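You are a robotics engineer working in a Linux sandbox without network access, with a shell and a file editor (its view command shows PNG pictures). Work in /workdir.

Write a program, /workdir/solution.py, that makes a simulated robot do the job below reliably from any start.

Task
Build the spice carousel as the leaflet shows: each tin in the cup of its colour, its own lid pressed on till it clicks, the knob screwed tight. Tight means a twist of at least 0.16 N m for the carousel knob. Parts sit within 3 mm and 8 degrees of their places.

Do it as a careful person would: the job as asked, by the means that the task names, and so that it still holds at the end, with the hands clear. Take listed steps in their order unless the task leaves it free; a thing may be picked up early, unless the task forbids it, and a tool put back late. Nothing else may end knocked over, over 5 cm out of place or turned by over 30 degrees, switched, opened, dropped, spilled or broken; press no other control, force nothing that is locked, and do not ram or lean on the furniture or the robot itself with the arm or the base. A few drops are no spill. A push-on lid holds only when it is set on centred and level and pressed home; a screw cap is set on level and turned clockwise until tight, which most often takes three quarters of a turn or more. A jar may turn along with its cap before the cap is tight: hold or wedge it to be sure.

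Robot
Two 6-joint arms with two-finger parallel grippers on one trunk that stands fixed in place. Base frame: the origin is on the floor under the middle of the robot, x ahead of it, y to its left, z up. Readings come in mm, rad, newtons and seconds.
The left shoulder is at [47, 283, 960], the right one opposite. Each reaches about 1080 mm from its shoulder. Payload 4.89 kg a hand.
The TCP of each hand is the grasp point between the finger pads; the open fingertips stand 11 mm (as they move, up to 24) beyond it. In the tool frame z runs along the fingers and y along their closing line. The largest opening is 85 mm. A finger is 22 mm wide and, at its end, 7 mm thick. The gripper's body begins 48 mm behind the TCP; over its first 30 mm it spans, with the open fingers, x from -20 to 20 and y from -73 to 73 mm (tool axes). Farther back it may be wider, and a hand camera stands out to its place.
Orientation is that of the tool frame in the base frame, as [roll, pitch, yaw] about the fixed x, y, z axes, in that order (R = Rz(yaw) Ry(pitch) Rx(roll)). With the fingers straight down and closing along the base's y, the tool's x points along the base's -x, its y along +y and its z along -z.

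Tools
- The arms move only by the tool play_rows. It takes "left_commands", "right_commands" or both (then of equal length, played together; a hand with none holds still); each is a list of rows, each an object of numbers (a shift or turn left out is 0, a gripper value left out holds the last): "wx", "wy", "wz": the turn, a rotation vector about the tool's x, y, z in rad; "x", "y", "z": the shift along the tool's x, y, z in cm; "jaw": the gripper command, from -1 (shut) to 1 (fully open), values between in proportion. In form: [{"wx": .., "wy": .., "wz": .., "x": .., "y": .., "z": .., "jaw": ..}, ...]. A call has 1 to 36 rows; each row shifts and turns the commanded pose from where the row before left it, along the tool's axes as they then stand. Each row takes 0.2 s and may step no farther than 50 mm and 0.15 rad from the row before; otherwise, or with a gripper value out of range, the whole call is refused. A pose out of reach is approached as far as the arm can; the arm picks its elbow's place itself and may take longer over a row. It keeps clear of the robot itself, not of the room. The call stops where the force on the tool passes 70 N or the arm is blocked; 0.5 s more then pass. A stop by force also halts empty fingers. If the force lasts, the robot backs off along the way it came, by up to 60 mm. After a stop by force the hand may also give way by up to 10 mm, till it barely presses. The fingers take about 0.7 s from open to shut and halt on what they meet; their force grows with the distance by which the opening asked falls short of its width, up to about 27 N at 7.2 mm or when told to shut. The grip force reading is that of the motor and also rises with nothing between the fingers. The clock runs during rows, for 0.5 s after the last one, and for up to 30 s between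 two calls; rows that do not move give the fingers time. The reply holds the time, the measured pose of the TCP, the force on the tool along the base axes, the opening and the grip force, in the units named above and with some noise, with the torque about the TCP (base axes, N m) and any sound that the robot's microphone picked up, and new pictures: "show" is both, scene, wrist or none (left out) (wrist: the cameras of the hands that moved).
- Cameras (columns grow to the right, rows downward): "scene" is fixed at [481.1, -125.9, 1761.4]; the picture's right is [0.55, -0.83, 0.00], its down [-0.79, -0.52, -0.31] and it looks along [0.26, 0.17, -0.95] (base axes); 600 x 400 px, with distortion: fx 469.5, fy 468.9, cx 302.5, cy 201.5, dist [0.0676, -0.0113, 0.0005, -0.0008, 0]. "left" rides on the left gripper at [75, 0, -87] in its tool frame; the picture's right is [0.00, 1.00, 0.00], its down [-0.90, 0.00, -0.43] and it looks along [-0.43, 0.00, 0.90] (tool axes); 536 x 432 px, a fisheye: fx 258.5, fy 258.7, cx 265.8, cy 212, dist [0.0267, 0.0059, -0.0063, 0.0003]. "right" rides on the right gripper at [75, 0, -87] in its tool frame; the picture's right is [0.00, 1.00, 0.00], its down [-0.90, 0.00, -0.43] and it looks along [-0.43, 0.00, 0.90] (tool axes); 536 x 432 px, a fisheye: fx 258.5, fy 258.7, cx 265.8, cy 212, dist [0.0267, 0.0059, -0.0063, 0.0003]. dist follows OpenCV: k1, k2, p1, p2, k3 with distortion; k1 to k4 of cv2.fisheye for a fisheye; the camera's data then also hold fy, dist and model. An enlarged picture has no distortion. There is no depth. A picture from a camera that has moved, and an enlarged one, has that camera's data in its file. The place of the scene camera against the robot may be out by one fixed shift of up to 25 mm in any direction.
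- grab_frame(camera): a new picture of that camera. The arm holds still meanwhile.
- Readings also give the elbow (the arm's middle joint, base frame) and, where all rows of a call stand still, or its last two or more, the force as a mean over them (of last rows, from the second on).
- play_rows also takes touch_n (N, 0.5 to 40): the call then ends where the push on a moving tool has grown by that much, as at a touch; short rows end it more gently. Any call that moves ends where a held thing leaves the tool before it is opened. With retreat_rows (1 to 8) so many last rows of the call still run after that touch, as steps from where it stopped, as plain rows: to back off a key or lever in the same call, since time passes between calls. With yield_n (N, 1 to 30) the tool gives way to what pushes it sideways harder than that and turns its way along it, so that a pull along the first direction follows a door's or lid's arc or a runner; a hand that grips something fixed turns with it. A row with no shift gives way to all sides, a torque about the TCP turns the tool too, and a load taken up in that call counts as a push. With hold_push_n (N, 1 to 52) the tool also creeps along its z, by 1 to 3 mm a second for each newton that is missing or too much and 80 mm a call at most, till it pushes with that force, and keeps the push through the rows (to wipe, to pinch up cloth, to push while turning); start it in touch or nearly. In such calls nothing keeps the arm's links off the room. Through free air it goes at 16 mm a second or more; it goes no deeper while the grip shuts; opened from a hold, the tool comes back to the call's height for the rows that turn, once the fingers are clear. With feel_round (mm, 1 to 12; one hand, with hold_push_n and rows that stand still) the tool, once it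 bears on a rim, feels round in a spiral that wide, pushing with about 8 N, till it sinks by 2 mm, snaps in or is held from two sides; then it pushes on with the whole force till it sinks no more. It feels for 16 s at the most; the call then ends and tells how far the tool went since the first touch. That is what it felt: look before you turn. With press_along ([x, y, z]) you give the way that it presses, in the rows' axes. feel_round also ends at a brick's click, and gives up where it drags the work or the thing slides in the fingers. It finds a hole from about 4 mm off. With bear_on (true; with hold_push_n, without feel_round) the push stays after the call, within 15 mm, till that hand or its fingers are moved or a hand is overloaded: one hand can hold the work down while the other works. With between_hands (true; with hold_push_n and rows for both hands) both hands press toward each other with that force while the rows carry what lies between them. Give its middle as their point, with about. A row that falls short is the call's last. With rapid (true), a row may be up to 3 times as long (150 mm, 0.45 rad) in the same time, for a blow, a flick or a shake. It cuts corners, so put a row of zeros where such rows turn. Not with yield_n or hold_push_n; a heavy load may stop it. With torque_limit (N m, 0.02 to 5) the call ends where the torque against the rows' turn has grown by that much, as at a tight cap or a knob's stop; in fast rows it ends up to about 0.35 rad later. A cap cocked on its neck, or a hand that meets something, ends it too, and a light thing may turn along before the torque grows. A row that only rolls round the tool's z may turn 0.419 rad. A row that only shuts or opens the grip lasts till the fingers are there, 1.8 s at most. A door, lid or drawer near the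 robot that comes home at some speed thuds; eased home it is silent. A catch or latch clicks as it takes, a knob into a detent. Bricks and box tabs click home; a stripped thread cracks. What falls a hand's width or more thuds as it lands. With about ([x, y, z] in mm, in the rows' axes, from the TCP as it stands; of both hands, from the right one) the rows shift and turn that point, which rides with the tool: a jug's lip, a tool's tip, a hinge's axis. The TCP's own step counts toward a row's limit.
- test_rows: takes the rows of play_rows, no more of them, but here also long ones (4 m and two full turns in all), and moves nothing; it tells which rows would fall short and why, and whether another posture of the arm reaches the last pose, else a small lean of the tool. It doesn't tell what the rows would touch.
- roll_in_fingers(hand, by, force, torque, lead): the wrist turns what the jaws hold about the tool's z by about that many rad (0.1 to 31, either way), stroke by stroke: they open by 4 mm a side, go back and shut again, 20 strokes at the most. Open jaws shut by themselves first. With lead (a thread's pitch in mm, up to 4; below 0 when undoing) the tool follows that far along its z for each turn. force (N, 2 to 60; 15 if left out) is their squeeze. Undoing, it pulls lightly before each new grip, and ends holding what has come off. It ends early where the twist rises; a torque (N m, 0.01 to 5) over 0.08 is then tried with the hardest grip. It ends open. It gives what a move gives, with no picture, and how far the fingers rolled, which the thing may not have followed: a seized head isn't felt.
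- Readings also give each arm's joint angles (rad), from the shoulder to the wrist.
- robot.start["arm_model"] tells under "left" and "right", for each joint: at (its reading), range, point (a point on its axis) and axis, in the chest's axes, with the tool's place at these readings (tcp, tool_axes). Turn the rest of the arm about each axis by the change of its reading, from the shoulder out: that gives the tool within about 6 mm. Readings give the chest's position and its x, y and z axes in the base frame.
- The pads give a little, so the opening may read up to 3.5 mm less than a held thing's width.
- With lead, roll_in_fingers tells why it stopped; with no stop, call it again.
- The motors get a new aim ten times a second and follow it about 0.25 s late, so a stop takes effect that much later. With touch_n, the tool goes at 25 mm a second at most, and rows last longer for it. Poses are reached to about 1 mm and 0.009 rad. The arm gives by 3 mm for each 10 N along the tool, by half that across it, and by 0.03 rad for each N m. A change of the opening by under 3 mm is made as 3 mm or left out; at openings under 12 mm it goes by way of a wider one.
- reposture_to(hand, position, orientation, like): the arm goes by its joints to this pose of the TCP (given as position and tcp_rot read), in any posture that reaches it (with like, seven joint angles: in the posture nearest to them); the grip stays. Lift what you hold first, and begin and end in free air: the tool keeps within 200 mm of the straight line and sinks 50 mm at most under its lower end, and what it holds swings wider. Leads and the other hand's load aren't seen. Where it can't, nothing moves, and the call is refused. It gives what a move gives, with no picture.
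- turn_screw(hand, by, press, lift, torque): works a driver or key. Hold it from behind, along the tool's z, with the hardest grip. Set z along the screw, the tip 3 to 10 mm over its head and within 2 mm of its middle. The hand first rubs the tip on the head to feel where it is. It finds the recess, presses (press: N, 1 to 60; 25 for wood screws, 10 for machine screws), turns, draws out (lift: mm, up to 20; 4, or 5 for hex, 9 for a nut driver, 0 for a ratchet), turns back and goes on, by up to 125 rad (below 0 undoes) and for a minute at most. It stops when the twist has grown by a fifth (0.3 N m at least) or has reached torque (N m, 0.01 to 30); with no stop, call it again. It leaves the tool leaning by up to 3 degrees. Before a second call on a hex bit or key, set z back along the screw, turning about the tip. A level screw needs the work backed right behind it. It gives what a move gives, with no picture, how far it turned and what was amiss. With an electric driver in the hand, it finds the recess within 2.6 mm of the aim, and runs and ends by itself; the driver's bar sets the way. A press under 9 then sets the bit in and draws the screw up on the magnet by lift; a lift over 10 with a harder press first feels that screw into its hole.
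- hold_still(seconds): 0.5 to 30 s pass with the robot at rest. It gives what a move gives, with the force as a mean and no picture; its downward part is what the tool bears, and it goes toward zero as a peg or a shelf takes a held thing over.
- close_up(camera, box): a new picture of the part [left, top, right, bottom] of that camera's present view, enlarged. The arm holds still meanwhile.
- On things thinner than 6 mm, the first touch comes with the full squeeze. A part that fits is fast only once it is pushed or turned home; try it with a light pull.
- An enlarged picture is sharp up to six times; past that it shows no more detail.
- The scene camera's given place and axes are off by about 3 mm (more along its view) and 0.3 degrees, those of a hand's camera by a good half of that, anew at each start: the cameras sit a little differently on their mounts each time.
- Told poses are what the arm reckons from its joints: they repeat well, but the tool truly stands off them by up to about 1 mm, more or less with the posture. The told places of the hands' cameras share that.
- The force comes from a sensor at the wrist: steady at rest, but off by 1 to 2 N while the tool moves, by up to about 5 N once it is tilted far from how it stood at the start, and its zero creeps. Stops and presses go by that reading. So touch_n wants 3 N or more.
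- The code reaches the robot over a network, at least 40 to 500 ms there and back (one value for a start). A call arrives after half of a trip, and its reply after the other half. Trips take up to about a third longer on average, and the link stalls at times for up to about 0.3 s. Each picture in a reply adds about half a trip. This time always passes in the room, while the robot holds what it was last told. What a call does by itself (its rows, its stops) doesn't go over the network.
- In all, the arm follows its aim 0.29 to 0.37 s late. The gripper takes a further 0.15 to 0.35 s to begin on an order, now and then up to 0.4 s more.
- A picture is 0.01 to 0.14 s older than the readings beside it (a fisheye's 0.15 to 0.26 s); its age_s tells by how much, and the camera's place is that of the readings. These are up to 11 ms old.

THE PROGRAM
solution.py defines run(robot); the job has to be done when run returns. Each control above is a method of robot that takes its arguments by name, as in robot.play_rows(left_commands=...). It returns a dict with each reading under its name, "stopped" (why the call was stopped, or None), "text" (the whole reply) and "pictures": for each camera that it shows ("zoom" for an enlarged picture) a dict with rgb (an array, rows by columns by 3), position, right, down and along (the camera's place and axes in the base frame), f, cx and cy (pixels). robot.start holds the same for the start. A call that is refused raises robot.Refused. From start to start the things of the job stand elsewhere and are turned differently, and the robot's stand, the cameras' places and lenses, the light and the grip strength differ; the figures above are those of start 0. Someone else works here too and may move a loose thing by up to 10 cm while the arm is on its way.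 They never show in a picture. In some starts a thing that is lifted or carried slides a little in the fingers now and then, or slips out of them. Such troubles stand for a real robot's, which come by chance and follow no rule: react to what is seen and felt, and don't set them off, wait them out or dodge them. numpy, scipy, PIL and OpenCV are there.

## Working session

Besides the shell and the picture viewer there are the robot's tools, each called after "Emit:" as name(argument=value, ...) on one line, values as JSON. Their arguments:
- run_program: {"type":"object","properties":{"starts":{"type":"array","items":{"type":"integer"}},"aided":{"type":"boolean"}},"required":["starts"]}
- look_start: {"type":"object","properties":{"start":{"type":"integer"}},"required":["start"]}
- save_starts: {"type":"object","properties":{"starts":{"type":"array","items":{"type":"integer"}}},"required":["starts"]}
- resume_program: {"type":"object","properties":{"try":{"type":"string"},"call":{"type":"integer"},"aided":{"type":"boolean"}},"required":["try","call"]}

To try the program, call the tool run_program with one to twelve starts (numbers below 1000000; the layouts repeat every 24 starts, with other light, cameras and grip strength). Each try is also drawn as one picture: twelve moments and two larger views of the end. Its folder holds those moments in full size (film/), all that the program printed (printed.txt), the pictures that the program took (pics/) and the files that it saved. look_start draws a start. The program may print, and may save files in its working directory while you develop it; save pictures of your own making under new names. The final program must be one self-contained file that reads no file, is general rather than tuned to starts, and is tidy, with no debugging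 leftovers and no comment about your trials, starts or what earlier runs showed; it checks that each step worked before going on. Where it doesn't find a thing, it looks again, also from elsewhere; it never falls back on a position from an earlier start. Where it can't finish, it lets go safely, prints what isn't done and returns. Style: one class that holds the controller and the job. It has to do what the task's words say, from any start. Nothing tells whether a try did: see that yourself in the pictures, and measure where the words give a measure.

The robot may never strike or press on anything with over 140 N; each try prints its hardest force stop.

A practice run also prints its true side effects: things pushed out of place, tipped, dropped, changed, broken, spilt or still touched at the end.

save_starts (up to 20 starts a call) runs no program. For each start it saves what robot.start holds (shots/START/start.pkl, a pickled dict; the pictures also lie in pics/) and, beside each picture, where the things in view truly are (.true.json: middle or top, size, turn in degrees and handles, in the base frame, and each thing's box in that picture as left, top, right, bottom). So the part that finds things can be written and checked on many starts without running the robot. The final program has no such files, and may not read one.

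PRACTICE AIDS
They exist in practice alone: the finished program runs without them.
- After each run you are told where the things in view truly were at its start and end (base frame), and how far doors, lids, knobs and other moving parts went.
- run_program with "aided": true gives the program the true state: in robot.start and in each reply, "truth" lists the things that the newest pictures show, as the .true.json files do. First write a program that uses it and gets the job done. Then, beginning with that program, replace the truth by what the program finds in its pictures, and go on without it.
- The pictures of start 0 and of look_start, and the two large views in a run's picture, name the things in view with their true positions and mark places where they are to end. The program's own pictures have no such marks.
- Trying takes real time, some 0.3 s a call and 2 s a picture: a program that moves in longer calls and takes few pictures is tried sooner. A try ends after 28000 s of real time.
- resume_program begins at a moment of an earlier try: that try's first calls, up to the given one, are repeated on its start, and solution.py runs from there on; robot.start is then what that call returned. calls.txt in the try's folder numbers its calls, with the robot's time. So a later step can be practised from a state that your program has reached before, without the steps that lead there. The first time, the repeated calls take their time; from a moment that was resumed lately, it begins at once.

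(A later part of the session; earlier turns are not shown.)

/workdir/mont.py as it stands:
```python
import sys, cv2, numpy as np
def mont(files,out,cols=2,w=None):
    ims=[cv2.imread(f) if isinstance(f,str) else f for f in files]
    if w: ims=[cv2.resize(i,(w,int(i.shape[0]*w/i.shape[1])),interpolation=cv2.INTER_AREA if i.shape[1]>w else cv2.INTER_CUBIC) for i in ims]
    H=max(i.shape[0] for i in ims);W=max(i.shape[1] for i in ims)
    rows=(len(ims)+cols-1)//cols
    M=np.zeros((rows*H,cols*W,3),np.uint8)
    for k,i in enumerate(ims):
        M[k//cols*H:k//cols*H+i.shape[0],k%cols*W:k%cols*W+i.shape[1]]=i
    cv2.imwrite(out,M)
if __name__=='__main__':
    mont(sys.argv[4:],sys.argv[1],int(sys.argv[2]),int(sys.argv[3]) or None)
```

Emit:
run_program(starts=[96,97,98,99,100,101], aided=true)

```text
start 96: the program ran to its end; ended at 1681 s after 693 calls; force stops 0; side effects: none; picture: runs/024_start96/film.png
truly, at the start (base frame, mm): carousel foot middle [836.0, 12.0, 816.0], turned -63.0 degrees; thrust washer middle [767.0, -80.0, 744.0], turned 124.0 degrees; spacer tube middle [587.0, -71.0, 765.0], turned -125.0 degrees; herb deck middle [864.0, -204.0, 755.0], turned -139.0 degrees; thyme tin middle [782.0, 363.0, 764.0], turned -147.0 degrees; sage tin middle [625.0, 6.0, 766.0], turned -45.0 degrees; basil tin middle [681.0, -73.0, 766.0], turned -126.0 degrees; spice deck middle [867.0, 238.0, 755.0], turned -70.0 degrees; chili tin middle [721.0, 154.0, 764.0], turned 87.0 degrees; annatto tin middle [676.0, 403.0, 764.0], turned 84.0 degrees; mustard tin middle [696.0, -203.0, 766.0], turned 144.0 degrees; green tin lid middle [645.0, 126.0, 746.0], turned -141.0 degrees; red tin lid middle [654.0, 289.0, 746.0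], turned -61.0 degrees; orange tin lid middle [585.0, 172.0, 746.0], turned -133.0 degrees; carousel knob middle [628.0, -140.0, 754.0], turned -107.0 degrees; thumb nut middle [665.0, 490.0, 751.0], turned -91.0 degrees
truly, at the end (base frame, mm): carousel foot middle [774.0, 31.0, 816.0], turned -71.0 degrees; thrust washer middle [774.0, 31.0, 762.0], turned 49.0 degrees; spacer tube middle [774.0, 31.0, 822.0], turned -137.0 degrees; herb deck middle [775.0, 31.0, 782.0], turned -121.0 degrees; thyme tin middle [740.0, 53.0, 797.0], turned -153.0 degrees; sage tin middle [774.0, -12.0, 799.0], turned -52.0 degrees; basil tin middle [812.0, 51.0, 799.0], turned 98.0 degrees; spice deck middle [774.0, 32.0, 862.0], turned -121.0 degrees; chili tin middle [738.0, 12.0, 877.0], turned 79.0 degrees; annatto tin middle [810.0, 10.0, 877.0], turned 76.0 degrees; mustard tin middle [774.0, 74.0, 879.0], turned 140.0 degrees; green tin lid middle [740.0, 53.0, 819.0], turned -150.0 degrees; red tin lid middle [738.0, 12.0, 899.0], turned -67.0 degrees; orange tin lid middle [810.0, 10.0, 899.0], turned -130.0 degrees; carousel knob middle [774.0, 31.0, 910.0], turned -142.0 degrees; thumb nut middle [665.0, 490.0, 751.0], turned -91.0 degrees
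The carousel is built.

start 97: the program ran to its end; ended at 3602 s after 1488 calls; force stops 0; side effects: none; picture: runs/024_start97/film.png
truly, at the start (base frame, mm): carousel foot middle [903.0, 10.0, 816.0], turned -91.0 degrees; thrust washer middle [722.0, -106.0, 744.0], turned -96.0 degrees; spacer tube middle [685.0, -172.0, 765.0], turned 61.0 degrees; herb deck middle [940.0, -206.0, 755.0], turned 46.0 degrees; thyme tin middle [863.0, 366.0, 764.0], turned 17.0 degrees; sage tin middle [769.0, -202.0, 766.0], turned 122.0 degrees; basil tin middle [685.0, 46.0, 766.0], turned 132.0 degrees; spice deck middle [936.0, 227.0, 755.0], turned -76.0 degrees; chili tin middle [740.0, 130.0, 764.0], turned -134.0 degrees; annatto tin middle [809.0, 308.0, 764.0], turned 95.0 degrees; mustard tin middle [655.0, -234.0, 766.0], turned 164.0 degrees; green tin lid middle [731.0, 274.0, 746.0], turned 33.0 degrees; red tin lid middle [775.0, 404.0, 746.0], turned -97.0 degrees; orange tin lid middle [674.0, 221.0, 746.0], turned -180.0 degrees; carousel knob middle [790.0, -106.0, 754.0], turned 145.0 degrees; thumb nut middle [736.0, 490.0, 751.0], turned -91.0 degrees
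truly, at the end (base frame, mm): carousel foot middle [791.0, 15.0, 816.0], turned -89.0 degrees; thrust washer middle [791.0, 14.0, 762.0], turned -66.0 degrees; spacer tube middle [791.0, 15.0, 822.0], turned 54.0 degrees; herb deck middle [790.0, 15.0, 782.0], turned 77.0 degrees; thyme tin middle [831.0, 5.0, 797.0], turned -54.0 degrees; sage tin middle [778.0, 55.0, 799.0], turned 142.0 degrees; basil tin middle [762.0, -16.0, 799.0], turned 53.0 degrees; spice deck middle [790.0, 14.0, 862.0], turned 77.0 degrees; chili tin middle [820.0, 44.0, 877.0], turned -130.0 degrees; annatto tin middle [751.0, 24.0, 877.0], turned 77.0 degrees; mustard tin middle [802.0, -25.0, 879.0], turned 163.0 degrees; green tin lid middle [831.0, 5.0, 819.0], turned 67.0 degrees; red tin lid middle [820.0, 44.0, 899.0], turned -99.0 degrees; orange tin lid middle [698.0, 212.0, 764.0], turned 120.0 degrees; carousel knob middle [790.0, -106.0, 754.0], turned 145.0 degrees; thumb nut middle [736.0, 490.0, 751.0], turned -91.0 degrees
Not fitted: orange lid, knob.

start 98: the program ran to its end; ended at 1311 s after 505 calls; force stops 0; side effects: none; picture: runs/024_start98/film.png
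truly, at the start (base frame, mm): carousel foot middle [894.0, 103.0, 816.0], turned -77.0 degrees; thrust washer middle [716.0, -48.0, 744.0], turned -48.0 degrees; spacer tube middle [691.0, -111.0, 765.0], turned 172.0 degrees; herb deck middle [930.0, -113.0, 755.0], turned -76.0 degrees; thyme tin middle [769.0, 433.0, 764.0], turned -94.0 degrees; sage tin middle [795.0, -186.0, 766.0], turned -63.0 degrees; basil tin middle [828.0, -12.0, 766.0], turned 139.0 degrees; spice deck middle [936.0, 297.0, 755.0], turned -76.0 degrees; chili tin middle [694.0, 161.0, 764.0], turned 41.0 degrees; annatto tin middle [838.0, 390.0, 764.0], turned -42.0 degrees; mustard tin middle [793.0, -91.0, 766.0], turned -91.0 degrees; green tin lid middle [775.0, 234.0, 746.0], turned 123.0 degrees; red tin lid middle [681.0, 512.0, 746.0], turned 48.0 degrees; orange tin lid middle [721.0, 41.0, 746.0], turned -17.0 degrees; carousel knob middle [706.0, -175.0, 754.0], turned 36.0 degrees; thumb nut middle [735.0, 561.0, 751.0], turned -91.0 degrees
truly, at the end (base frame, mm): carousel foot middle [799.0, 109.0, 816.0], turned -93.0 degrees; thrust washer middle [799.0, 109.0, 762.0], turned -62.0 degrees; spacer tube middle [799.0, 108.0, 822.0], turned 151.0 degrees; herb deck middle [800.0, 109.0, 782.0], turned -68.0 degrees; thyme tin middle [761.0, 93.0, 797.0], turned -102.0 degrees; sage tin middle [833.0, 83.0, 799.0], turned 84.0 degrees; basil tin middle [806.0, 151.0, 799.0], turned 127.0 degrees; spice deck middle [798.0, 109.0, 862.0], turned -67.0 degrees; chili tin middle [792.0, 66.0, 877.0], turned 16.0 degrees; annatto tin middle [837.0, 125.0, 877.0], turned -53.0 degrees; mustard tin middle [765.0, 135.0, 879.0], turned -104.0 degrees; green tin lid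 middle [761.0, 93.0, 819.0], turned 130.0 degrees; red tin lid middle [792.0, 66.0, 899.0], turned 34.0 degrees; orange tin lid middle [837.0, 125.0, 899.0], turned -31.0 degrees; carousel knob middle [799.0, 109.0, 910.0], turned -13.0 degrees; thumb nut middle [735.0, 561.0, 751.0], turned -91.0 degrees
The carousel is built.

start 99: the program ran to its end; ended at 2923 s after 1236 calls; force stops 0; side effects: none; picture: runs/024_start99/film.png
truly, at the start (base frame, mm): carousel foot middle [903.0, 93.0, 816.0], turned -91.0 degrees; thrust washer middle [718.0, -51.0, 744.0], turned -44.0 degrees; spacer tube middle [694.0, -94.0, 765.0], turned -139.0 degrees; herb deck middle [930.0, -113.0, 755.0], turned -76.0 degrees; thyme tin middle [703.0, 221.0, 764.0], turned -63.0 degrees; sage tin middle [770.0, -180.0, 766.0], turned -99.0 degrees; basil tin middle [777.0, 17.0, 766.0], turned 13.0 degrees; spice deck middle [918.0, 307.0, 755.0], turned -61.0 degrees; chili tin middle [716.0, 61.0, 764.0], turned -35.0 degrees; annatto tin middle [750.0, 342.0, 764.0], turned 37.0 degrees; mustard tin middle [799.0, -87.0, 766.0], turned -76.0 degrees; green tin lid middle [670.0, 140.0, 746.0], turned 89.0 degrees; red tin lid middle [698.0, 434.0, 746.0], turned -41.0 degrees; orange tin lid middle [796.0, 243.0, 746.0], turned -130.0 degrees; carousel knob middle [697.0, -154.0, 754.0], turned 47.0 degrees; thumb nut middle [736.0, 560.0, 751.0], turned -91.0 degrees
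truly, at the end (base frame, mm): carousel foot middle [786.0, 133.0, 816.0], turned -91.0 degrees; thrust washer middle [786.0, 132.0, 762.0], turned 34.0 degrees; spacer tube middle [786.0, 133.0, 822.0], turned -125.0 degrees; herb deck middle [787.0, 133.0, 782.0], turned -45.0 degrees; thyme tin middle [758.0, 103.0, 797.0], turned -103.0 degrees; sage tin middle [827.0, 123.0, 799.0], turned 24.0 degrees; basil tin middle [775.0, 174.0, 799.0], turned 129.0 degrees; spice deck middle [786.0, 133.0, 862.0], turned -44.0 degrees; chili tin middle [797.0, 94.0, 877.0], turned -49.0 degrees; annatto tin middle [815.0, 163.0, 877.0], turned 94.0 degrees; mustard tin middle [746.0, 144.0, 879.0], turned 63.0 degrees; green tin lid middle [758.0, 103.0, 819.0], turned 89.0 degrees; red tin lid middle [797.0, 94.0, 899.0], turned -41.0 degrees; orange tin lid middle [697.0, 274.0, 764.0], turned -90.0 degrees; carousel knob middle [697.0, -154.0, 754.0], turned 47.0 degrees; thumb nut middle [736.0, 560.0, 751.0], turned -91.0 degrees
Not fitted: orange lid, knob.

start 100: the program ran to its end; ended at 1588 s after 692 calls; force stops 0; side effects: none; picture: runs/024_start100/film.png
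truly, at the start (base frame, mm): carousel foot middle [848.0, -13.0, 816.0], turned -93.0 degrees; thrust washer middle [743.0, -92.0, 744.0], turned -33.0 degrees; spacer tube middle [719.0, 14.0, 765.0], turned -75.0 degrees; herb deck middle [895.0, -219.0, 755.0], turned -76.0 degrees; thyme tin middle [699.0, 226.0, 764.0], turned -3.0 degrees; sage tin middle [793.0, -330.0, 766.0], turned 18.0 degrees; basil tin middle [679.0, -27.0, 766.0], turned -124.0 degrees; spice deck middle [898.0, 184.0, 755.0], turned -60.0 degrees; chili tin middle [770.0, -154.0, 764.0], turned 45.0 degrees; annatto tin middle [836.0, 329.0, 764.0], turned 142.0 degrees; mustard tin middle [715.0, -251.0, 766.0], turned -97.0 degrees; green tin lid middle [625.0, 39.0, 746.0], turned 176.0 degrees; red tin lid middle [707.0, 92.0, 746.0], turned -125.0 degrees; orange tin lid middle [656.0, 150.0, 746.0], turned -48.0 degrees; carousel knob middle [635.0, -294.0, 754.0], turned -121.0 degrees; thumb nut middle [700.0, 454.0, 751.0], turned -91.0 degrees
truly, at the end (base frame, mm): carousel foot middle [803.0, 32.0, 816.0], turned -113.0 degrees; thrust washer middle [803.0, 32.0, 762.0], turned -23.0 degrees; spacer tube middle [803.0, 33.0, 822.0], turned -93.0 degrees; herb deck middle [804.0, 33.0, 782.0], turned -71.0 degrees; thyme tin middle [765.0, 19.0, 797.0], turned -23.0 degrees; sage tin middle [835.0, 6.0, 799.0], turned -80.0 degrees; basil tin middle [812.0, 73.0, 799.0], turned -31.0 degrees; spice deck middle [802.0, 32.0, 862.0], turned -72.0 degrees; chili tin middle [793.0, -8.0, 877.0], turned 28.0 degrees; annatto tin middle [842.0, 45.0, 877.0], turned 130.0 degrees; mustard tin middle [772.0, 61.0, 879.0], turned -115.0 degrees; green tin lid middle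 [765.0, 19.0, 819.0], turned 156.0 degrees; red tin lid middle [793.0, -8.0, 899.0], turned -144.0 degrees; orange tin lid middle [842.0, 45.0, 899.0], turned -66.0 degrees; carousel knob middle [803.0, 32.0, 910.0], turned -140.0 degrees; thumb nut middle [700.0, 454.0, 751.0], turned -91.0 degrees
The carousel is built.

start 101: the program ran to its end; ended at 1298 s after 541 calls; force stops 0; side effects: carousel spacer on the floor; picture: runs/024_start101/film.png
truly, at the start (base frame, mm): carousel foot middle [928.0, -31.0, 816.0], turned -95.0 degrees; thrust washer middle [790.0, 15.0, 744.0], turned -160.0 degrees; spacer tube middle [737.0, -307.0, 765.0], turned -19.0 degrees; herb deck middle [943.0, -256.0, 755.0], turned 131.0 degrees; thyme tin middle [819.0, 193.0, 764.0], turned -83.0 degrees; sage tin middle [824.0, -311.0, 766.0], turned -113.0 degrees; basil tin middle [758.0, -66.0, 766.0], turned 84.0 degrees; spice deck middle [972.0, 191.0, 755.0], turned -76.0 degrees; chili tin middle [714.0, -152.0, 764.0], turned -90.0 degrees; annatto tin middle [917.0, 344.0, 764.0], turned 49.0 degrees; mustard tin middle [859.0, -156.0, 766.0], turned -31.0 degrees; green tin lid middle [848.0, 96.0, 746.0], turned 44.0 degrees; red tin lid middle [748.0, 260.0, 746.0], turned -91.0 degrees; orange tin lid middle [797.0, 361.0, 746.0], turned -174.0 degrees; carousel knob middle [767.0, -247.0, 754.0], turned 154.0 degrees
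truly, at the end (base frame, mm): carousel foot middle [762.0, 44.0, 816.0], turned -94.0 degrees; spacer tube middle [1001.0, -141.0, 10.0], turned -89.0 degrees; herb deck middle [762.0, 44.0, 782.0], turned 160.0 degrees; thyme tin middle [778.0, 83.0, 797.0], turned -95.0 degrees; sage tin middle [721.0, 37.0, 799.0], turned -118.0 degrees; basil tin middle [789.0, 12.0, 799.0], turned 79.0 degrees; spice deck middle [972.0, 191.0, 755.0], turned -76.0 degrees; chili tin middle [714.0, -152.0, 764.0], turned -90.0 degrees; annatto tin middle [917.0, 344.0, 764.0], turned 49.0 degrees; mustard tin middle [859.0, -156.0, 766.0], turned -31.0 degrees; green tin lid middle [778.0, 83.0, 819.0], turned 53.0 degrees; red tin lid middle [748.0, 260.0, 746.0], turned -91.0 degrees; orange tin lid middle [797.0, 361.0, 746.0], turned -174.0 degrees; carousel knob middle [767.0, -247.0, 754.0], turned 154.0 degrees; thumb nut middle [771.0, 454.0, 751.0], turned -91.0 degrees
Not fitted: spacer, spice deck, red tin, orange tin, yellow tin, red lid, orange lid, knob.
```

```bash
cd /workdir; for s in 96 97 98 99 100 101; do echo "=== $s"; grep -E 'DROP|LAY|FLIP|MISHAP|fallen' runs/024_start$s/log.txt | grep -v 'on purpose' | cut -c1-150; done
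```

```text
=== 96
>> DROP
!! MISHAP RuntimeError: the washer slipped out of the fingers
  fallen 77 washer sc=1.03 cpu=4 places=1/8 mid=[768. -79. 744.] lean=0 true=[767.0, -79.0, 744.0] tilt=0
>> DROP
!! MISHAP RuntimeError: the herb deck slipped out of the fingers
  fallen 127 herb deck sc=0.99 cpu=5 places=1/4 mid=[ 864. -204.  755.] lean=0 true=[863.0, -204.0, 755.0] tilt=0
>> DROP
!! MISHAP RuntimeError: the purple tin slipped out of the fingers
  fallen 200 purple tin sc=0.87 cpu=24 places=4/7 mid=[637. -39. 762.] lean=87 true=[636.0, -39.0, 763.0] tilt=87
>> DROP
!! MISHAP RuntimeError: the green lid slipped out of the fingers
  fallen 324 green lid sc=1.02 cpu=6 places=1/8 mid=[645. 125. 746.] lean=0 true=[645.0, 126.0, 746.0] tilt=0
!! MISHAP RuntimeError: the green lid slipped out of the fingers
  fallen 359 green lid sc=1.02 cpu=6 places=1/8 mid=[638. 135. 746.] lean=0 true=[638.0, 135.0, 746.0] tilt=0
>> DROP
!! MISHAP RuntimeError: the spacer slipped out of the fingers
  fallen 412 spacer sc=0.97 cpu=5 places=1/5 mid=[588. -71. 765.] lean=0 true=[587.0, -71.0, 765.0] tilt=0
>> LAY orange tin
!! MISHAP RuntimeError: the orange tin slipped out of the fingers
  fallen 504 orange tin sc=1.07 cpu=8 places=1/8 mid=[682. 404. 764.] lean=0 true=[682.0, 405.0, 764.0] tilt=0
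>> DROP
!! MISHAP RuntimeError: the orange lid slipped out of the fingers
  fallen 596 orange lid sc=1.01 cpu=6 places=1/8 mid=[572. 183. 746.] lean=0 true=[572.0, 184.0, 746.0] tilt=0
>> DROP
!! MISHAP RuntimeError: the knob slipped out of the fingers
  fallen 653 knob sc=1.00 cpu=6 places=1/8 mid=[ 621. -162.  754.] lean=83 true=[620.0, -162.0, 754.0] tilt=83
=== 97
>> LAY purple tin
  fallen 165 purple tin sc=0.74 cpu=52 places=8/8 mid=[688. -73. 762.] lean=87 true=[687.0, -72.0, 763.0] tilt=87
>> LAY green tin
>> FLIP green tin
!! MISHAP RuntimeError: the green tin is not where it was seen
  fallen 289 green tin sc=0.84 cpu=32 places=5/7 mid=[680. 342. 761.] lean=90 true=[681.0, 342.0, 762.0] tilt=90
>> LAY green lid
  fallen 420 green lid sc=0.93 cpu=25 places=7/7 mid=[708. 325. 763.] lean=90 true=[708.0, 325.0, 764.0] tilt=90
>> LAY spacer
  fallen 523 spacer sc=0.76 cpu=17 places=5/5 mid=[ 675. -131.  750.] lean=89 true=[675.0, -129.0, 750.0] tilt=90
>> DROP
!! MISHAP RuntimeError: the red tin slipped out of the fingers
  fallen 610 red tin sc=1.04 cpu=9 places=1/8 mid=[744. 154. 764.] lean=0 true=[744.0, 154.0, 764.0] tilt=0
>> LAY orange tin
>> FLIP orange tin
!! MISHAP RuntimeError: the orange tin is not where it was seen
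  fallen 687 orange tin sc=0.85 cpu=8 places=1/8 mid=[766. 171. 761.] lean=90 true=[767.0, 171.0, 762.0] tilt=90
!! MISHAP RuntimeError: the orange tin is not where it was seen
>> LAY yellow tin
>> FLIP yellow tin
!! MISHAP RuntimeError: the yellow tin is not where it was seen
  fallen 833 yellow tin sc=0.81 cpu=38 places=7/7 mid=[ 670. -206.  765.] lean=87 true=[670.0, -205.0, 763.0] tilt=87
>> LAY red lid
  fallen 946 red lid sc=0.28 cpu=29 places=7/7 mid=[818.  46. 903.] lean=27 true=[700.0, 338.0, 764.0] tilt=90
  fallen 984 red lid sc=0.93 cpu=15 places=3/7 mid=[699. 338. 763.] lean=90 true=[700.0, 338.0, 764.0] tilt=90
>> LAY orange lid
  fallen 1090 orange lid sc=0.44 cpu=28 places=7/7 mid=[749.  26. 904.] lean=9 true=[698.0, 212.0, 764.0] tilt=90
  fallen 1147 orange lid sc=0.56 cpu=25 places=7/7 mid=[743.  17. 841.] lean=155 true=[698.0, 212.0, 764.0] tilt=90
!! MISHAP RuntimeError: the orange lid is nowhere to be seen
  fallen 1202 orange lid sc=0.45 cpu=26 places=7/7 mid=[749.  26. 904.] lean=8 true=[698.0, 212.0, 764.0] tilt=90
  fallen 1260 orange lid sc=0.48 cpu=24 places=7/7 mid=[876.   7. 773.] lean=88 true=[698.0, 212.0, 764.0] tilt=90
!! MISHAP RuntimeError: the orange lid is nowhere to be seen
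  fallen 1317 orange lid sc=0.44 cpu=24 places=7/7 mid=[749.  26. 904.] lean=8 true=[698.0, 212.0, 764.0] tilt=90
  fallen 1375 orange lid sc=0.57 cpu=28 places=7/7 mid=[742.  18. 839.] lean=29 true=[698.0, 212.0, 764.0] tilt=90
!! MISHAP RuntimeError: the orange lid is nowhere to be seen
  fallen 1432 orange lid sc=0.44 cpu=27 places=7/7 mid=[749.  26. 904.] lean=8 true=[698.0, 212.0, 764.0] tilt=90
  fallen 1486 orange lid sc=0.49 cpu=25 places=7/7 mid=[866.  -2. 782.] lean=88 true=[698.0, 212.0, 764.0] tilt=90
!! MISHAP RuntimeError: the orange lid is nowhere to be seen
=== 98
>> LAY purple tin
!! MISHAP RuntimeError: the right hand was stopped: out of reach
>> DROP
!! MISHAP RuntimeError: the green tin slipped out of the fingers
  fallen 170 green tin sc=1.04 cpu=7 places=1/8 mid=[770. 433. 764.] lean=0 true=[769.0, 432.0, 764.0] tilt=0
>> DROP
!! MISHAP RuntimeError: the spacer slipped out of the fingers
  fallen 263 spacer sc=1.02 cpu=4 places=1/5 mid=[ 689. -111.  765.] lean=0 true=[690.0, -111.0, 765.0] tilt=0
>> DROP
!! MISHAP RuntimeError: the orange tin slipped out of the fingers
  fallen 354 orange tin sc=1.05 cpu=7 places=1/8 mid=[839. 391. 764.] lean=0 true=[838.0, 390.0, 764.0] tilt=0
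>> DROP
!! MISHAP RuntimeError: the knob slipped out of the fingers
  fallen 464 knob sc=0.94 cpu=6 places=1/8 mid=[ 714. -154.  755.] lean=83 true=[715.0, -154.0, 754.0] tilt=83
=== 99
>> DROP
!! MISHAP RuntimeError: the washer slipped out of the fingers
  fallen 76 washer sc=1.00 cpu=5 places=1/8 mid=[722. -52. 744.] lean=0 true=[720.0, -51.0, 744.0] tilt=0
>> LAY purple tin
  fallen 155 red tin sc=1.04 cpu=7 places=1/7 mid=[682.  13. 764.] lean=0 true=[682.0, 13.0, 764.0] tilt=0
  fallen 164 purple tin sc=0.94 cpu=9 places=1/8 mid=[737. -20. 763.] lean=87 true=[735.0, -19.0, 763.0] tilt=87
>> LAY green tin
  fallen 257 green tin sc=0.86 cpu=8 places=1/7 mid=[696. 248. 762.] lean=90 true=[696.0, 247.0, 762.0] tilt=90
!! MISHAP RuntimeError: the green tin is not where it was seen
>> DROP
!! MISHAP RuntimeError: the teal tin slipped out of the fingers
  fallen 346 teal tin sc=0.99 cpu=6 places=1/8 mid=[ 771. -180.  766.] lean=0 true=[770.0, -180.0, 766.0] tilt=0
>> DROP
!! MISHAP RuntimeError: the green lid slipped out of the fingers
  fallen 400 green lid sc=0.98 cpu=6 places=1/8 mid=[668. 142. 746.] lean=0 true=[669.0, 141.0, 746.0] tilt=0
>> LAY spacer
  fallen 462 spacer sc=0.85 cpu=5 places=1/5 mid=[ 793. -198.  750.] lean=90 true=[792.0, -197.0, 750.0] tilt=90
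>> DROP
!! MISHAP RuntimeError: the red tin slipped out of the fingers
  fallen 564 red tin sc=1.05 cpu=10 places=1/8 mid=[682.  14. 764.] lean=0 true=[682.0, 13.0, 764.0] tilt=0
>> LAY orange tin
>> FLIP orange tin
!! MISHAP RuntimeError: the orange tin is not where it was seen
  fallen 641 orange tin sc=0.83 cpu=6 places=1/8 mid=[661. 319. 762.] lean=91 true=[661.0, 319.0, 762.0] tilt=90
>> LAY yellow tin
  fallen 719 yellow tin sc=0.94 cpu=5 places=1/8 mid=[809. -76. 763.] lean=87 true=[808.0, -75.0, 763.0] tilt=87
>> LAY orange lid
  fallen 847 orange lid sc=0.34 cpu=30 places=7/7 mid=[ 774. -261.  941.] lean=51 true=[697.0, 274.0, 764.0] tilt=90
  fallen 899 orange lid sc=0.48 cpu=25 places=7/7 mid=[ 923. -206.  903.] lean=73 true=[697.0, 274.0, 764.0] tilt=90
!! MISHAP RuntimeError: the orange lid is nowhere to be seen
  fallen 958 orange lid sc=0.42 cpu=28 places=7/7 mid=[816. 169. 897.] lean=13 true=[697.0, 274.0, 764.0] tilt=90
  fallen 1012 orange lid sc=0.30 cpu=24 places=7/7 mid=[ 815. -259.  804.] lean=76 true=[697.0, 274.0, 764.0] tilt=90
!! MISHAP RuntimeError: the orange lid is nowhere to be seen
  fallen 1071 orange lid sc=0.36 cpu=26 places=7/7 mid=[ 774. -261.  941.] lean=52 true=[697.0, 274.0, 764.0] tilt=90
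  fallen 1121 orange lid sc=0.49 cpu=23 places=7/7 mid=[ 922. -206.  903.] lean=73 true=[697.0, 274.0, 764.0] tilt=90
!! MISHAP RuntimeError: the orange lid is nowhere to be seen
  fallen 1178 orange lid sc=0.25 cpu=27 places=7/7 mid=[776. 180. 856.] lean=159 true=[697.0, 274.0, 764.0] tilt=90
  fallen 1234 orange lid sc=0.32 cpu=24 places=7/7 mid=[ 794. -260.  809.] lean=76 true=[697.0, 274.0, 764.0] tilt=90
!! MISHAP RuntimeError: the orange lid is nowhere to be seen
=== 100
>> DROP
!! MISHAP RuntimeError: the herb deck slipped out of the fingers
  fallen 93 herb deck sc=1.03 cpu=5 places=1/4 mid=[ 893. -219.  754.] lean=0 true=[894.0, -219.0, 755.0] tilt=0
  fallen 101 red tin sc=1.04 cpu=8 places=1/7 mid=[ 688. -175.  763.] lean=0 true=[689.0, -175.0, 764.0] tilt=0
>> LAY purple tin
  fallen 162 purple tin sc=0.93 cpu=6 places=1/8 mid=[659. -70. 762.] lean=87 true=[659.0, -71.0, 763.0] tilt=87
>> LAY green tin
  fallen 241 green tin sc=0.88 cpu=7 places=1/7 mid=[659. 266. 761.] lean=90 true=[659.0, 265.0, 762.0] tilt=90
>> LAY teal tin
>> FLIP teal tin
!! MISHAP RuntimeError: the teal tin is not where it was seen
  fallen 335 teal tin sc=0.90 cpu=7 places=1/8 mid=[ 776. -139.  762.] lean=86 true=[776.0, -139.0, 763.0] tilt=87
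>> DROP
!! MISHAP RuntimeError: the green lid slipped out of the fingers
  fallen 402 green lid sc=1.00 cpu=7 places=1/8 mid=[624.  41. 746.] lean=0 true=[624.0, 41.0, 746.0] tilt=0
>> DROP
!! MISHAP RuntimeError: the spacer slipped out of the fingers
  fallen 453 spacer sc=0.93 cpu=5 places=1/5 mid=[719.  14. 764.] lean=0 true=[719.0, 13.0, 765.0] tilt=0
>> DROP
!! MISHAP RuntimeError: the spice deck slipped out of the fingers
  fallen 503 spice deck sc=1.00 cpu=7 places=1/4 mid=[897. 185. 754.] lean=0 true=[898.0, 184.0, 755.0] tilt=0
>> DROP
!! MISHAP RuntimeError: the orange tin slipped out of the fingers
  fallen 577 orange tin sc=1.06 cpu=9 places=1/8 mid=[835. 329. 763.] lean=0 true=[835.0, 328.0, 764.0] tilt=0
=== 101
>> DROP
!! MISHAP RuntimeError: the purple tin slipped out of the fingers
  fallen 132 purple tin sc=0.88 cpu=9 places=1/8 mid=[757. -66. 765.] lean=0 true=[758.0, -66.0, 766.0] tilt=0
!! MISHAP RuntimeError: the fingers met something on their way down to the teal tin
  fallen 206 teal tin sc=0.89 cpu=7 places=1/8 mid=[ 871. -268.  765.] lean=0 true=[872.0, -268.0, 766.0] tilt=0
>> DROP
!! MISHAP RuntimeError: the teal tin slipped out of the fingers
  fallen 240 teal tin sc=0.89 cpu=7 places=1/8 mid=[ 878. -267.  765.] lean=0 true=[879.0, -268.0, 766.0] tilt=0
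>> DROP
!! MISHAP RuntimeError: the spacer slipped out of the fingers
  fallen 315 spacer sc=0.41 cpu=9 places=4/4 mid=[1082.  167.  766.] lean=84 true=[1001.0, -141.0, 10.0] tilt=90
  fallen 350 spacer sc=0.62 cpu=8 places=4/4 mid=[1082. -177.  782.] lean=34 true=[1001.0, -141.0, 10.0] tilt=90
!! MISHAP RuntimeError: there is no way to take the spacer
  fallen 380 spacer sc=0.39 cpu=10 places=4/4 mid=[1074.  -98.  772.] lean=89 true=[1001.0, -141.0, 10.0] tilt=90
  fallen 413 spacer sc=0.40 cpu=8 places=4/4 mid=[1075.  -99.  771.] lean=87 true=[1001.0, -141.0, 10.0] tilt=90
!! MISHAP RuntimeError: the spacer is nowhere to be seen
  fallen 443 spacer sc=0.59 cpu=9 places=4/4 mid=[1079.  177.  772.] lean=82 true=[1001.0, -141.0, 10.0] tilt=90
  fallen 472 spacer sc=0.34 cpu=10 places=4/4 mid=[948. 541. 774.] lean=20 true=[1001.0, -141.0, 10.0] tilt=90
!! MISHAP RuntimeError: the spacer is nowhere to be seen
  fallen 505 spacer sc=0.55 cpu=13 places=4/4 mid=[1078. -197.  774.] lean=84 true=[1001.0, -141.0, 10.0] tilt=90
  fallen 539 spacer sc=0.35 cpu=10 places=4/4 mid=[1076.  -98.  770.] lean=87 true=[1001.0, -141.0, 10.0] tilt=90
!! MISHAP RuntimeError: the spacer is nowhere to be seen
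```

```bash
cd /workdir; grep -B4 'MISHAP.*slipped' runs/024_start96/log.txt | grep -B3 -A2 'left the tool' | cut -c1-200 | head -30; echo ------; grep -A32 '>> FLIP teal' runs/024_start100/log.txt | cut -c1-200
```

```text
  #328 748.8 play l n=4  p=[645.2, 124.7, 822.4] F=[1.3, 0.5, 0.4] T=[-0.09, 0.2, 0.02] gap=71.2  | 
  #329 752.2 play l n=13 {'touch_n': 7.0} p=[644.8, 125.8, 762.1] F=[1.2, 0.0, 0.4] T=[-0.02, 0.19, 0.02] gap=71.2  | 
  #330 754.4 play l n=1  p=[644.7, 125.6, 762.1] F=[1.6, 0.0, 0.3] T=[-0.02, 0.21, 0.02] gap=46.8  | 
  #331 756.9 play l n=9  p=[645.1, 125.3, 831.8] F=[1.0, 0.0, 0.0] T=[-0.01, 0.15, 0.0] gap=34.8 stopped in row 9 (left hand): the held thing left the tool | 
!! MISHAP RuntimeError: the green lid slipped out of the fingers
--
--
  #472 1049.0 play l n=2  p=[690.1, 402.9, 828.7] F=[3.5, 1.7, 1.5] T=[-0.16, 0.16, 0.19] gap=67.7  | 
  #473 1052.0 play l n=11 {'touch_n': 7.0} p=[690.0, 403.2, 782.7] F=[3.8, 1.3, 1.8] T=[-0.11, 0.15, 0.16] gap=67.7  | 
  #474 1054.1 play l n=1  p=[690.1, 403.3, 782.8] F=[4.0, 1.5, 1.9] T=[-0.17, 0.17, 0.2] gap=42.8  | 
  #475 1056.0 play l n=8  p=[689.7, 403.4, 845.6] F=[4.0, 0.9, 1.5] T=[-0.1, 0.21, 0.1] gap=30.8 stopped in row 7 (left hand): the held thing left the tool | 
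!! MISHAP RuntimeError: the orange tin slipped out of the fingers
--
------
>> FLIP teal tin
  plan teal tin ('right', [797, -135, 771, 90, 0], [772, -126, 801, 70, 0], 1.1) 0.2
  #292 628.9 play r n=1  p=[766.7, -136.1, 829.6] F=[-1.1, -0.7, -1.2] T=[0.1, -0.23, 0.03] gap=76.0  | 
  #293 635.4 play r n=29  p=[797.1, -135.3, 823.9] F=[-0.8, -0.8, -0.2] T=[0.1, -0.12, -0.01] gap=76.0  | 
  fit 294 teal tin d=[-1.   1.5 -0.5] rot=[0.  0.  0.2] sc=0.90 n=204 mid=[ 795.6 -133.8  762.1] true=[796.0, -135.0, 763.0] tilt=87
  #295 636.6 play r n=2  p=[795.8, -134.1, 823.9] F=[-0.2, -1.2, 0.0] T=[0.16, -0.04, -0.01] gap=76.0  | 
  #296 639.7 play r n=12 {'touch_n': 7.0} p=[795.6, -133.4, 770.9] F=[-0.2, -1.4, -0.1] T=[0.19, -0.04, 0.01] gap=76.0  | 
  #297 641.8 play r n=1  p=[795.6, -133.3, 771.4] F=[0.2, -1.7, 0.3] T=[0.23, 0.02, 0.0] gap=52.1  | 
  #298 644.0 play r n=8  p=[795.6, -133.4, 840.2] F=[-0.7, -0.3, -1.0] T=[0.04, -0.11, -0.02] gap=52.1  | 
  #299 645.5 play r n=4  p=[772.5, -126.8, 840.1] F=[0.0, -1.4, -0.9] T=[0.19, 0.01, 0.0] gap=52.1  | 
  fit 300 teal tin (held) d=[-0.5 -0.1  0.3] rot=[-0. -0. -0.] sc=0.67 n=168 mid=[ 771.9 -127.3  831.6] true=[772.0, -128.0, 832.0] tilt=90
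  fit 300 teal tin (held) d=[-0.5 -0.6  1.2] rot=[-11.5   4.1   0. ] sc=0.66 n=168 mid=[ 771.9 -127.6  832.4] true=[772.0, -128.0, 832.0] tilt=90
  #301 646.9 play r n=2  p=[772.8, -125.7, 841.1] F=[-0.5, -1.3, -1.4] T=[0.18, -0.08, -0.01] gap=52.1  | 
  #302 649.3 play r n=9 {'touch_n': 7.0} p=[772.9, -125.5, 804.6] F=[-0.7, -0.7, -0.4] T=[0.09, -0.1, 0.01] gap=52.1  | 
  #303 651.2 play r n=6 {'touch_n': 5.0} p=[773.0, -125.5, 798.3] F=[-0.2, -0.8, -0.7] T=[0.1, -0.03, -0.01] gap=52.1  | 
  #304 652.5 play r n=1  p=[773.0, -125.5, 798.3] F=[-0.1, -0.8, 0.3] T=[0.09, -0.02, 0.0] gap=68.0  | 
  #305 653.9 play r n=4  p=[773.0, -125.7, 848.1] F=[-0.1, -0.8, -0.9] T=[0.1, -0.02, -0.02] gap=68.0  | 
  fit 306 teal tin d=[ 7.4 -5.7 -0. ] rot=[ 0.  -0.   4.5] sc=0.18 n=164 mid=[ 779.1 -133.7  789.7] true=[776.0, -139.0, 763.0] tilt=87
!! MISHAP RuntimeError: the teal tin is not where it was seen
== ck mishap306 call 306
  #307 655.0 play r n=1  p=[772.9, -125.7, 847.9] F=[0.0, -0.7, -0.3] T=[0.1, -0.01, -0.01] gap=68.0  | 
  #308 656.3 play r n=1  p=[772.7, -125.6, 849.0] F=[-0.2, -1.0, -0.9] T=[0.14, -0.02, -0.02] gap=84.8  | 
  #309 659.8 play r n=14  p=[700.3, -99.7, 1070.5] F=[-0.1, -1.2, 0.2] T=[0.17, -0.04, -0.01] gap=84.8  | 
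  #311 662.0 play r n=7  p=[799.8, -225.3, 1069.8] F=[-0.8, -0.5, -0.4] T=[0.06, -0.11, -0.02] gap=84.8  | 
  #313 664.3 play r n=7  p=[700.1, -350.0, 1069.8] F=[-0.3, -0.2, -0.7] T=[0.03, -0.04, -0.01] gap=84.8  | 
  #315 665.9 play l n=1  p=[469.6, 399.0, 1000.2] F=[0.0, -0.7, 0.6] T=[0.07, -0.01, 0.01] gap=85.3  | 
  #316 668.8 play r n=11  p=[469.3, -398.5, 1061.1] F=[-0.3, -0.7, -0.4] T=[0.09, -0.05, -0.01] gap=84.8  | 
  #317 673.5 play l n=20  p=[800.1, 24.3, 1070.1] F=[-0.4, -0.1, 0.4] T=[-0.01, -0.05, 0.02] gap=85.3  | 
  #319 675.9 play l n=7  p=[699.6, 148.4, 1070.2] F=[0.3, -1.6, 0.8] T=[0.2, 0.03, 0.02] gap=85.3  | 
  #321 678.2 play l n=7  p=[800.2, 274.8, 1070.3] F=[0.1, -0.2, 0.2] T=[0.01, 0.03, 0.01] gap=85.3  | 
  #323 680.4 play l n=7  p=[699.3, 399.0, 1070.3] F=[0.4, -0.7, 0.5] T=[0.09, 0.05, 0.0] gap=85.3  | 
  #325 682.7 play l n=7  p=[799.3, 524.3, 1070.0] F=[-0.1, -0.6, 0.1] T=[0.06, -0.02, 0.03] gap=85.3  | 
  #327 702.2 play l n=15  p=[469.6, 399.4, 1000.1] F=[0.4, -0.6, 0.5] T=[0.06, 0.04, 0.02] gap=85.3  | 
```

```bash
cd /workdir; grep -B22 'MISHAP.*out of reach' runs/024_start98/log.txt | cut -c1-330; echo -----;  grep -B14 'MISHAP.*green tin is not' runs/024_start99/log.txt | cut -c1-200;  echo -----;  grep -B10 'MISHAP.*orange tin is not' runs/024_start97/log.txt | cut -c1-200
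```

```text
  fit 72 herb deck (held) d=[0.1 0.1 0.1] rot=[ 0.  0. -0.] sc=0.89 n=721 mid=[797.6 109.1 914.6] true=[798.0, 109.0, 914.0] tilt=0
  fit 72 herb deck (held) d=[0.1 0.1 0.1] rot=[ 0.  0. -0.] sc=0.89 n=721 mid=[797.6 109.1 914.6] true=[798.0, 109.0, 914.0] tilt=0
  #73 167.4 play r n=4  p=[791.6, 110.1, 946.6] F=[0.7, 0.0, -0.1] T=[-0.02, 0.1, 0.01] gap=25.2  | 
  #74 173.8 play r n=27 {'touch_n': 7.0} p=[792.2, 109.6, 818.8] F=[0.5, 0.0, -0.5] T=[-0.03, 0.06, 0.01] gap=25.2  | 
  #75 176.0 play r n=6 {'touch_n': 5.0} p=[792.5, 109.6, 814.2] F=[0.6, 0.0, 3.5] T=[-0.09, 0.11, 0.0] gap=25.2  | 
  #76 177.5 play r n=1  p=[792.2, 109.8, 812.6] F=[0.1, 0.1, 0.5] T=[-0.05, 0.03, 0.01] gap=41.6  | 
  #77 179.7 play r n=6  p=[791.9, 109.9, 935.6] F=[0.0, -0.3, 0.5] T=[0.0, 0.0, 0.02] gap=41.6  | 
  fit 78 herb deck d=[-0.3 -0.1  0.3] rot=[0.  0.  0.2] sc=1.00 n=862 mid=[798.4 108.7 782.6] true=[799.0, 109.0, 782.0] tilt=0
== ck purple_tin call 78
>> LAY purple tin
  plan purple tin ('right', [821, -3, 796, 130, -45], [667, 326, 777, 0, 42], 9.3) 0.2
  plan purple tin ('right', [821, -3, 796, 130, -45], [667, 326, 777, 0, 42], 9.3) 0.2
  #79 182.3 play r n=1  p=[791.9, 109.9, 935.5] F=[0.4, 0.2, 0.2] T=[-0.06, 0.03, -0.03] gap=71.6  | 
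  #80 190.5 play r n=36  p=[801.8, 4.7, 886.4] F=[-0.1, 0.1, -0.4] T=[-0.06, -0.03, 0.05] gap=71.6  | 
  #81 193.3 play r n=9  p=[820.8, -2.8, 869.4] F=[0.6, 0.0, 0.3] T=[-0.01, 0.06, 0.01] gap=71.6  | 
  fit 82 purple tin d=[-1.9  0.7 -0.4] rot=[0. 0. 0.] sc=1.16 n=73 mid=[827.1 -11.3 765.7] true=[828.0, -12.0, 766.0] tilt=0
  #83 195.7 play r n=4  p=[818.6, -1.9, 856.3] F=[0.7, 0.2, 0.1] T=[-0.04, 0.04, 0.0] gap=71.6  | 
  #84 199.2 play r n=13 {'touch_n': 7.0} p=[818.7, -1.7, 797.4] F=[0.4, 0.0, 0.2] T=[0.0, 0.02, 0.05] gap=71.6  | 
  #85 201.5 play r n=1  p=[818.8, -1.7, 797.6] F=[0.4, 0.2, 0.0] T=[-0.05, -0.01, 0.04] gap=46.4  | 
  #86 204.3 play r n=9  p=[818.9, -2.0, 869.4] F=[0.6, -0.2, -1.1] T=[-0.04, -0.01, 0.01] gap=46.4  | 
  #87 212.5 play r n=36  p=[665.9, 271.9, 858.5] F=[0.4, -0.4, -0.1] T=[-0.01, 0.06, 0.02] gap=46.4  | 
  #88 214.2 play r n=7  p=[666.2, 309.9, 853.0] F=[0.4, -0.2, 0.0] T=[-0.03, 0.07, 0.01] gap=46.4  | right hand out of reach, approached as far as the arm can: row 4 (row 4: the arm would meet the other arm; short by 14.0 mm and 0.07 rad)
!! MISHAP RuntimeError: the right hand was stopped: out of reach
-----
  fit 260 green tin d=[-1.   0.7  1.1] rot=[-0.  -0.   0.7] sc=1.11 n=265 mid=[694.9 248.7 762.7] true=[696.0, 247.0, 762.0] tilt=90
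  #261 616.9 play l n=2  p=[684.4, 248.3, 829.9] F=[0.7, -2.2, 0.4] T=[0.18, 0.13, 0.32] gap=67.3  | 
  #262 620.3 play l n=13 {'touch_n': 7.0} p=[684.4, 249.2, 770.2] F=[0.2, -2.4, 0.7] T=[0.19, 0.13, 0.33] gap=67.3  | 
  #263 622.6 play l n=1  p=[684.4, 249.2, 770.3] F=[0.5, -2.2, 0.5] T=[0.17, 0.15, 0.32] gap=42.3  | 
  #264 625.3 play l n=9  p=[684.1, 248.7, 840.3] F=[0.3, -2.1, -0.8] T=[0.16, 0.04, 0.28] gap=42.3  | 
  #265 629.7 play l n=18  p=[703.3, 264.1, 844.3] F=[0.0, 0.8, 0.9] T=[0.0, -0.11, 0.08] gap=42.3  | 
  fit 266 green tin (held) d=[ 0.3  0.2 -0.9] rot=[-0.  0.  0.] sc=0.89 n=139 mid=[696.  260.  832.8] true=[696.0, 259.0, 831.0] tilt=0
  fit 266 green tin (held) d=[-1.6 -0.6 -1.1] rot=[-2.5  4.2  0. ] sc=1.15 n=118 mid=[695.9 260.1 832.6] true=[696.0, 259.0, 831.0] tilt=0
  #267 631.3 play l n=2  p=[702.7, 263.1, 845.1] F=[0.1, 0.6, 0.6] T=[0.0, -0.07, 0.04] gap=42.3  | 
  #268 635.0 play l n=14 {'touch_n': 7.0} p=[702.5, 262.9, 780.0] F=[0.4, 0.9, 0.7] T=[-0.01, -0.03, 0.07] gap=42.3  | 
  #269 636.5 play l n=6 {'touch_n': 5.0} p=[702.5, 263.1, 779.0] F=[0.3, 0.6, 2.0] T=[-0.03, -0.03, 0.06] gap=42.3 stopped in row 4 (left hand): TOUCH | 
  #270 637.9 play l n=1  p=[702.5, 263.1, 779.0] F=[0.5, 0.7, 1.5] T=[0.0, -0.05, 0.04] gap=58.3  | 
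  #271 639.5 play l n=4  p=[701.8, 263.2, 832.1] F=[0.0, 0.7, 0.3] T=[-0.06, -0.01, 0.05] gap=58.3  | 
  fit 272 green tin d=[2.  1.  0.4] rot=[0. 0. 0.] sc=1.10 n=151 mid=[698.  260.6 764.4] true=[697.0, 259.0, 764.0] tilt=0
!! MISHAP RuntimeError: the green tin is not where it was seen
-----
  #651 1553.1 play l n=8  p=[784.5, 180.4, 839.7] F=[-0.7, 0.0, 0.8] T=[0.02, -0.13, 0.02] gap=48.1  | 
  #652 1555.1 play l n=6  p=[762.3, 168.1, 840.1] F=[-0.6, 0.3, 1.2] T=[-0.02, -0.1, 0.02] gap=48.1  | 
  fit 653 orange tin (held) d=[-0.5 -0.5  0.5] rot=[ 0. -0.  0.] sc=0.85 n=166 mid=[761.7 167.6 831.5] true=[763.0, 168.0, 830.0] tilt=90
  fit 653 orange tin (held) d=[-0.6 -0.4  0.7] rot=[-7.1 -4.1  0. ] sc=0.85 n=167 mid=[761.7 167.7 831.7] true=[763.0, 168.0, 830.0] tilt=90
  #654 1556.7 play l n=2  p=[762.4, 168.1, 839.8] F=[-0.8, 0.8, 1.1] T=[-0.09, -0.14, 0.03] gap=48.1  | 
  #655 1559.3 play l n=9 {'touch_n': 7.0} p=[762.5, 168.8, 800.0] F=[-0.9, 0.7, 1.1] T=[-0.09, -0.16, 0.05] gap=48.1  | 
  #656 1561.3 play l n=6 {'touch_n': 5.0} p=[762.3, 168.7, 793.5] F=[-0.8, 0.4, 1.3] T=[-0.06, -0.12, 0.05] gap=48.1  | 
  #657 1562.6 play l n=1  p=[762.3, 168.7, 793.6] F=[-1.0, 0.4, 1.6] T=[-0.06, -0.17, 0.05] gap=64.1  | 
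  #658 1564.0 play l n=3  p=[762.4, 168.7, 842.2] F=[-0.6, 0.4, 0.8] T=[-0.04, -0.12, 0.03] gap=64.1  | 
  fit 659 orange tin d=[ 1.3  9.1 -0. ] rot=[-0.  -0.   0.2] sc=0.26 n=213 mid=[763.1 177.3 784.8] true=[767.0, 171.0, 762.0] tilt=90
!! MISHAP RuntimeError: the orange tin is not where it was seen
--
  #694 1652.9 play l n=11  p=[756.0, 165.2, 860.5] F=[-1.2, 1.4, -0.9] T=[-0.14, -0.15, -0.16] gap=42.5  | 
  #695 1656.9 play l n=16  p=[791.3, 188.8, 844.0] F=[-0.3, 0.5, 0.9] T=[0.03, -0.17, 0.15] gap=42.5  | 
  fit 696 orange tin (held) d=[ 0.5  0.1 -1. ] rot=[-0.1  0.1 -0. ] sc=0.91 n=192 mid=[786.  182.  832.6] true=[786.0, 182.0, 832.0] tilt=0
  fit 696 orange tin (held) d=[-2.9 -4.2 -2.6] rot=[-6.7  5.6 -0. ] sc=1.14 n=128 mid=[784.9 180.4 830.8] true=[786.0, 182.0, 832.0] tilt=0
  #697 1658.6 play l n=3  p=[790.7, 188.6, 843.8] F=[-0.6, 0.5, 1.2] T=[0.04, -0.2, 0.14] gap=42.5  | 
  #698 1662.2 play l n=14 {'touch_n': 7.0} p=[791.0, 188.3, 782.2] F=[-0.2, 0.5, 1.1] T=[0.04, -0.17, 0.12] gap=42.5  | 
  #699 1663.9 play l n=6 {'touch_n': 5.0} p=[790.9, 188.4, 780.0] F=[0.0, -0.1, 2.6] T=[0.09, -0.12, 0.08] gap=42.5 stopped in row 5 (left hand): TOUCH | 
  #700 1665.2 play l n=1  p=[790.9, 188.4, 780.0] F=[-0.1, 0.3, 1.8] T=[0.07, -0.16, 0.1] gap=58.3  | 
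  #701 1666.8 play l n=4  p=[790.9, 188.0, 831.0] F=[-0.4, 0.6, 1.3] T=[0.0, -0.18, 0.14] gap=58.9  | 
  fit 702 orange tin d=[3.4 3.7 0.1] rot=[0. 0. 0.] sc=1.05 n=148 mid=[789.3 185.3 763.6] true=[788.0, 184.0, 764.0] tilt=0
!! MISHAP RuntimeError: the orange tin is not where it was seen
```

```bash
cd /workdir; python3 mont.py /tmp/m.png 4 400 runs/024_start99/f272_*.jpg runs/024_start99/f266_*.jpg runs/024_start97/f702_*.jpg; ls runs/024_start99/pics | sed -n '1,3p'; ls runs/024_start99/pics | grep -E '^27[0-3]'
```

```text
000_left.json
000_left.png
000_right.json
273_zoom.json
273_zoom.png
```

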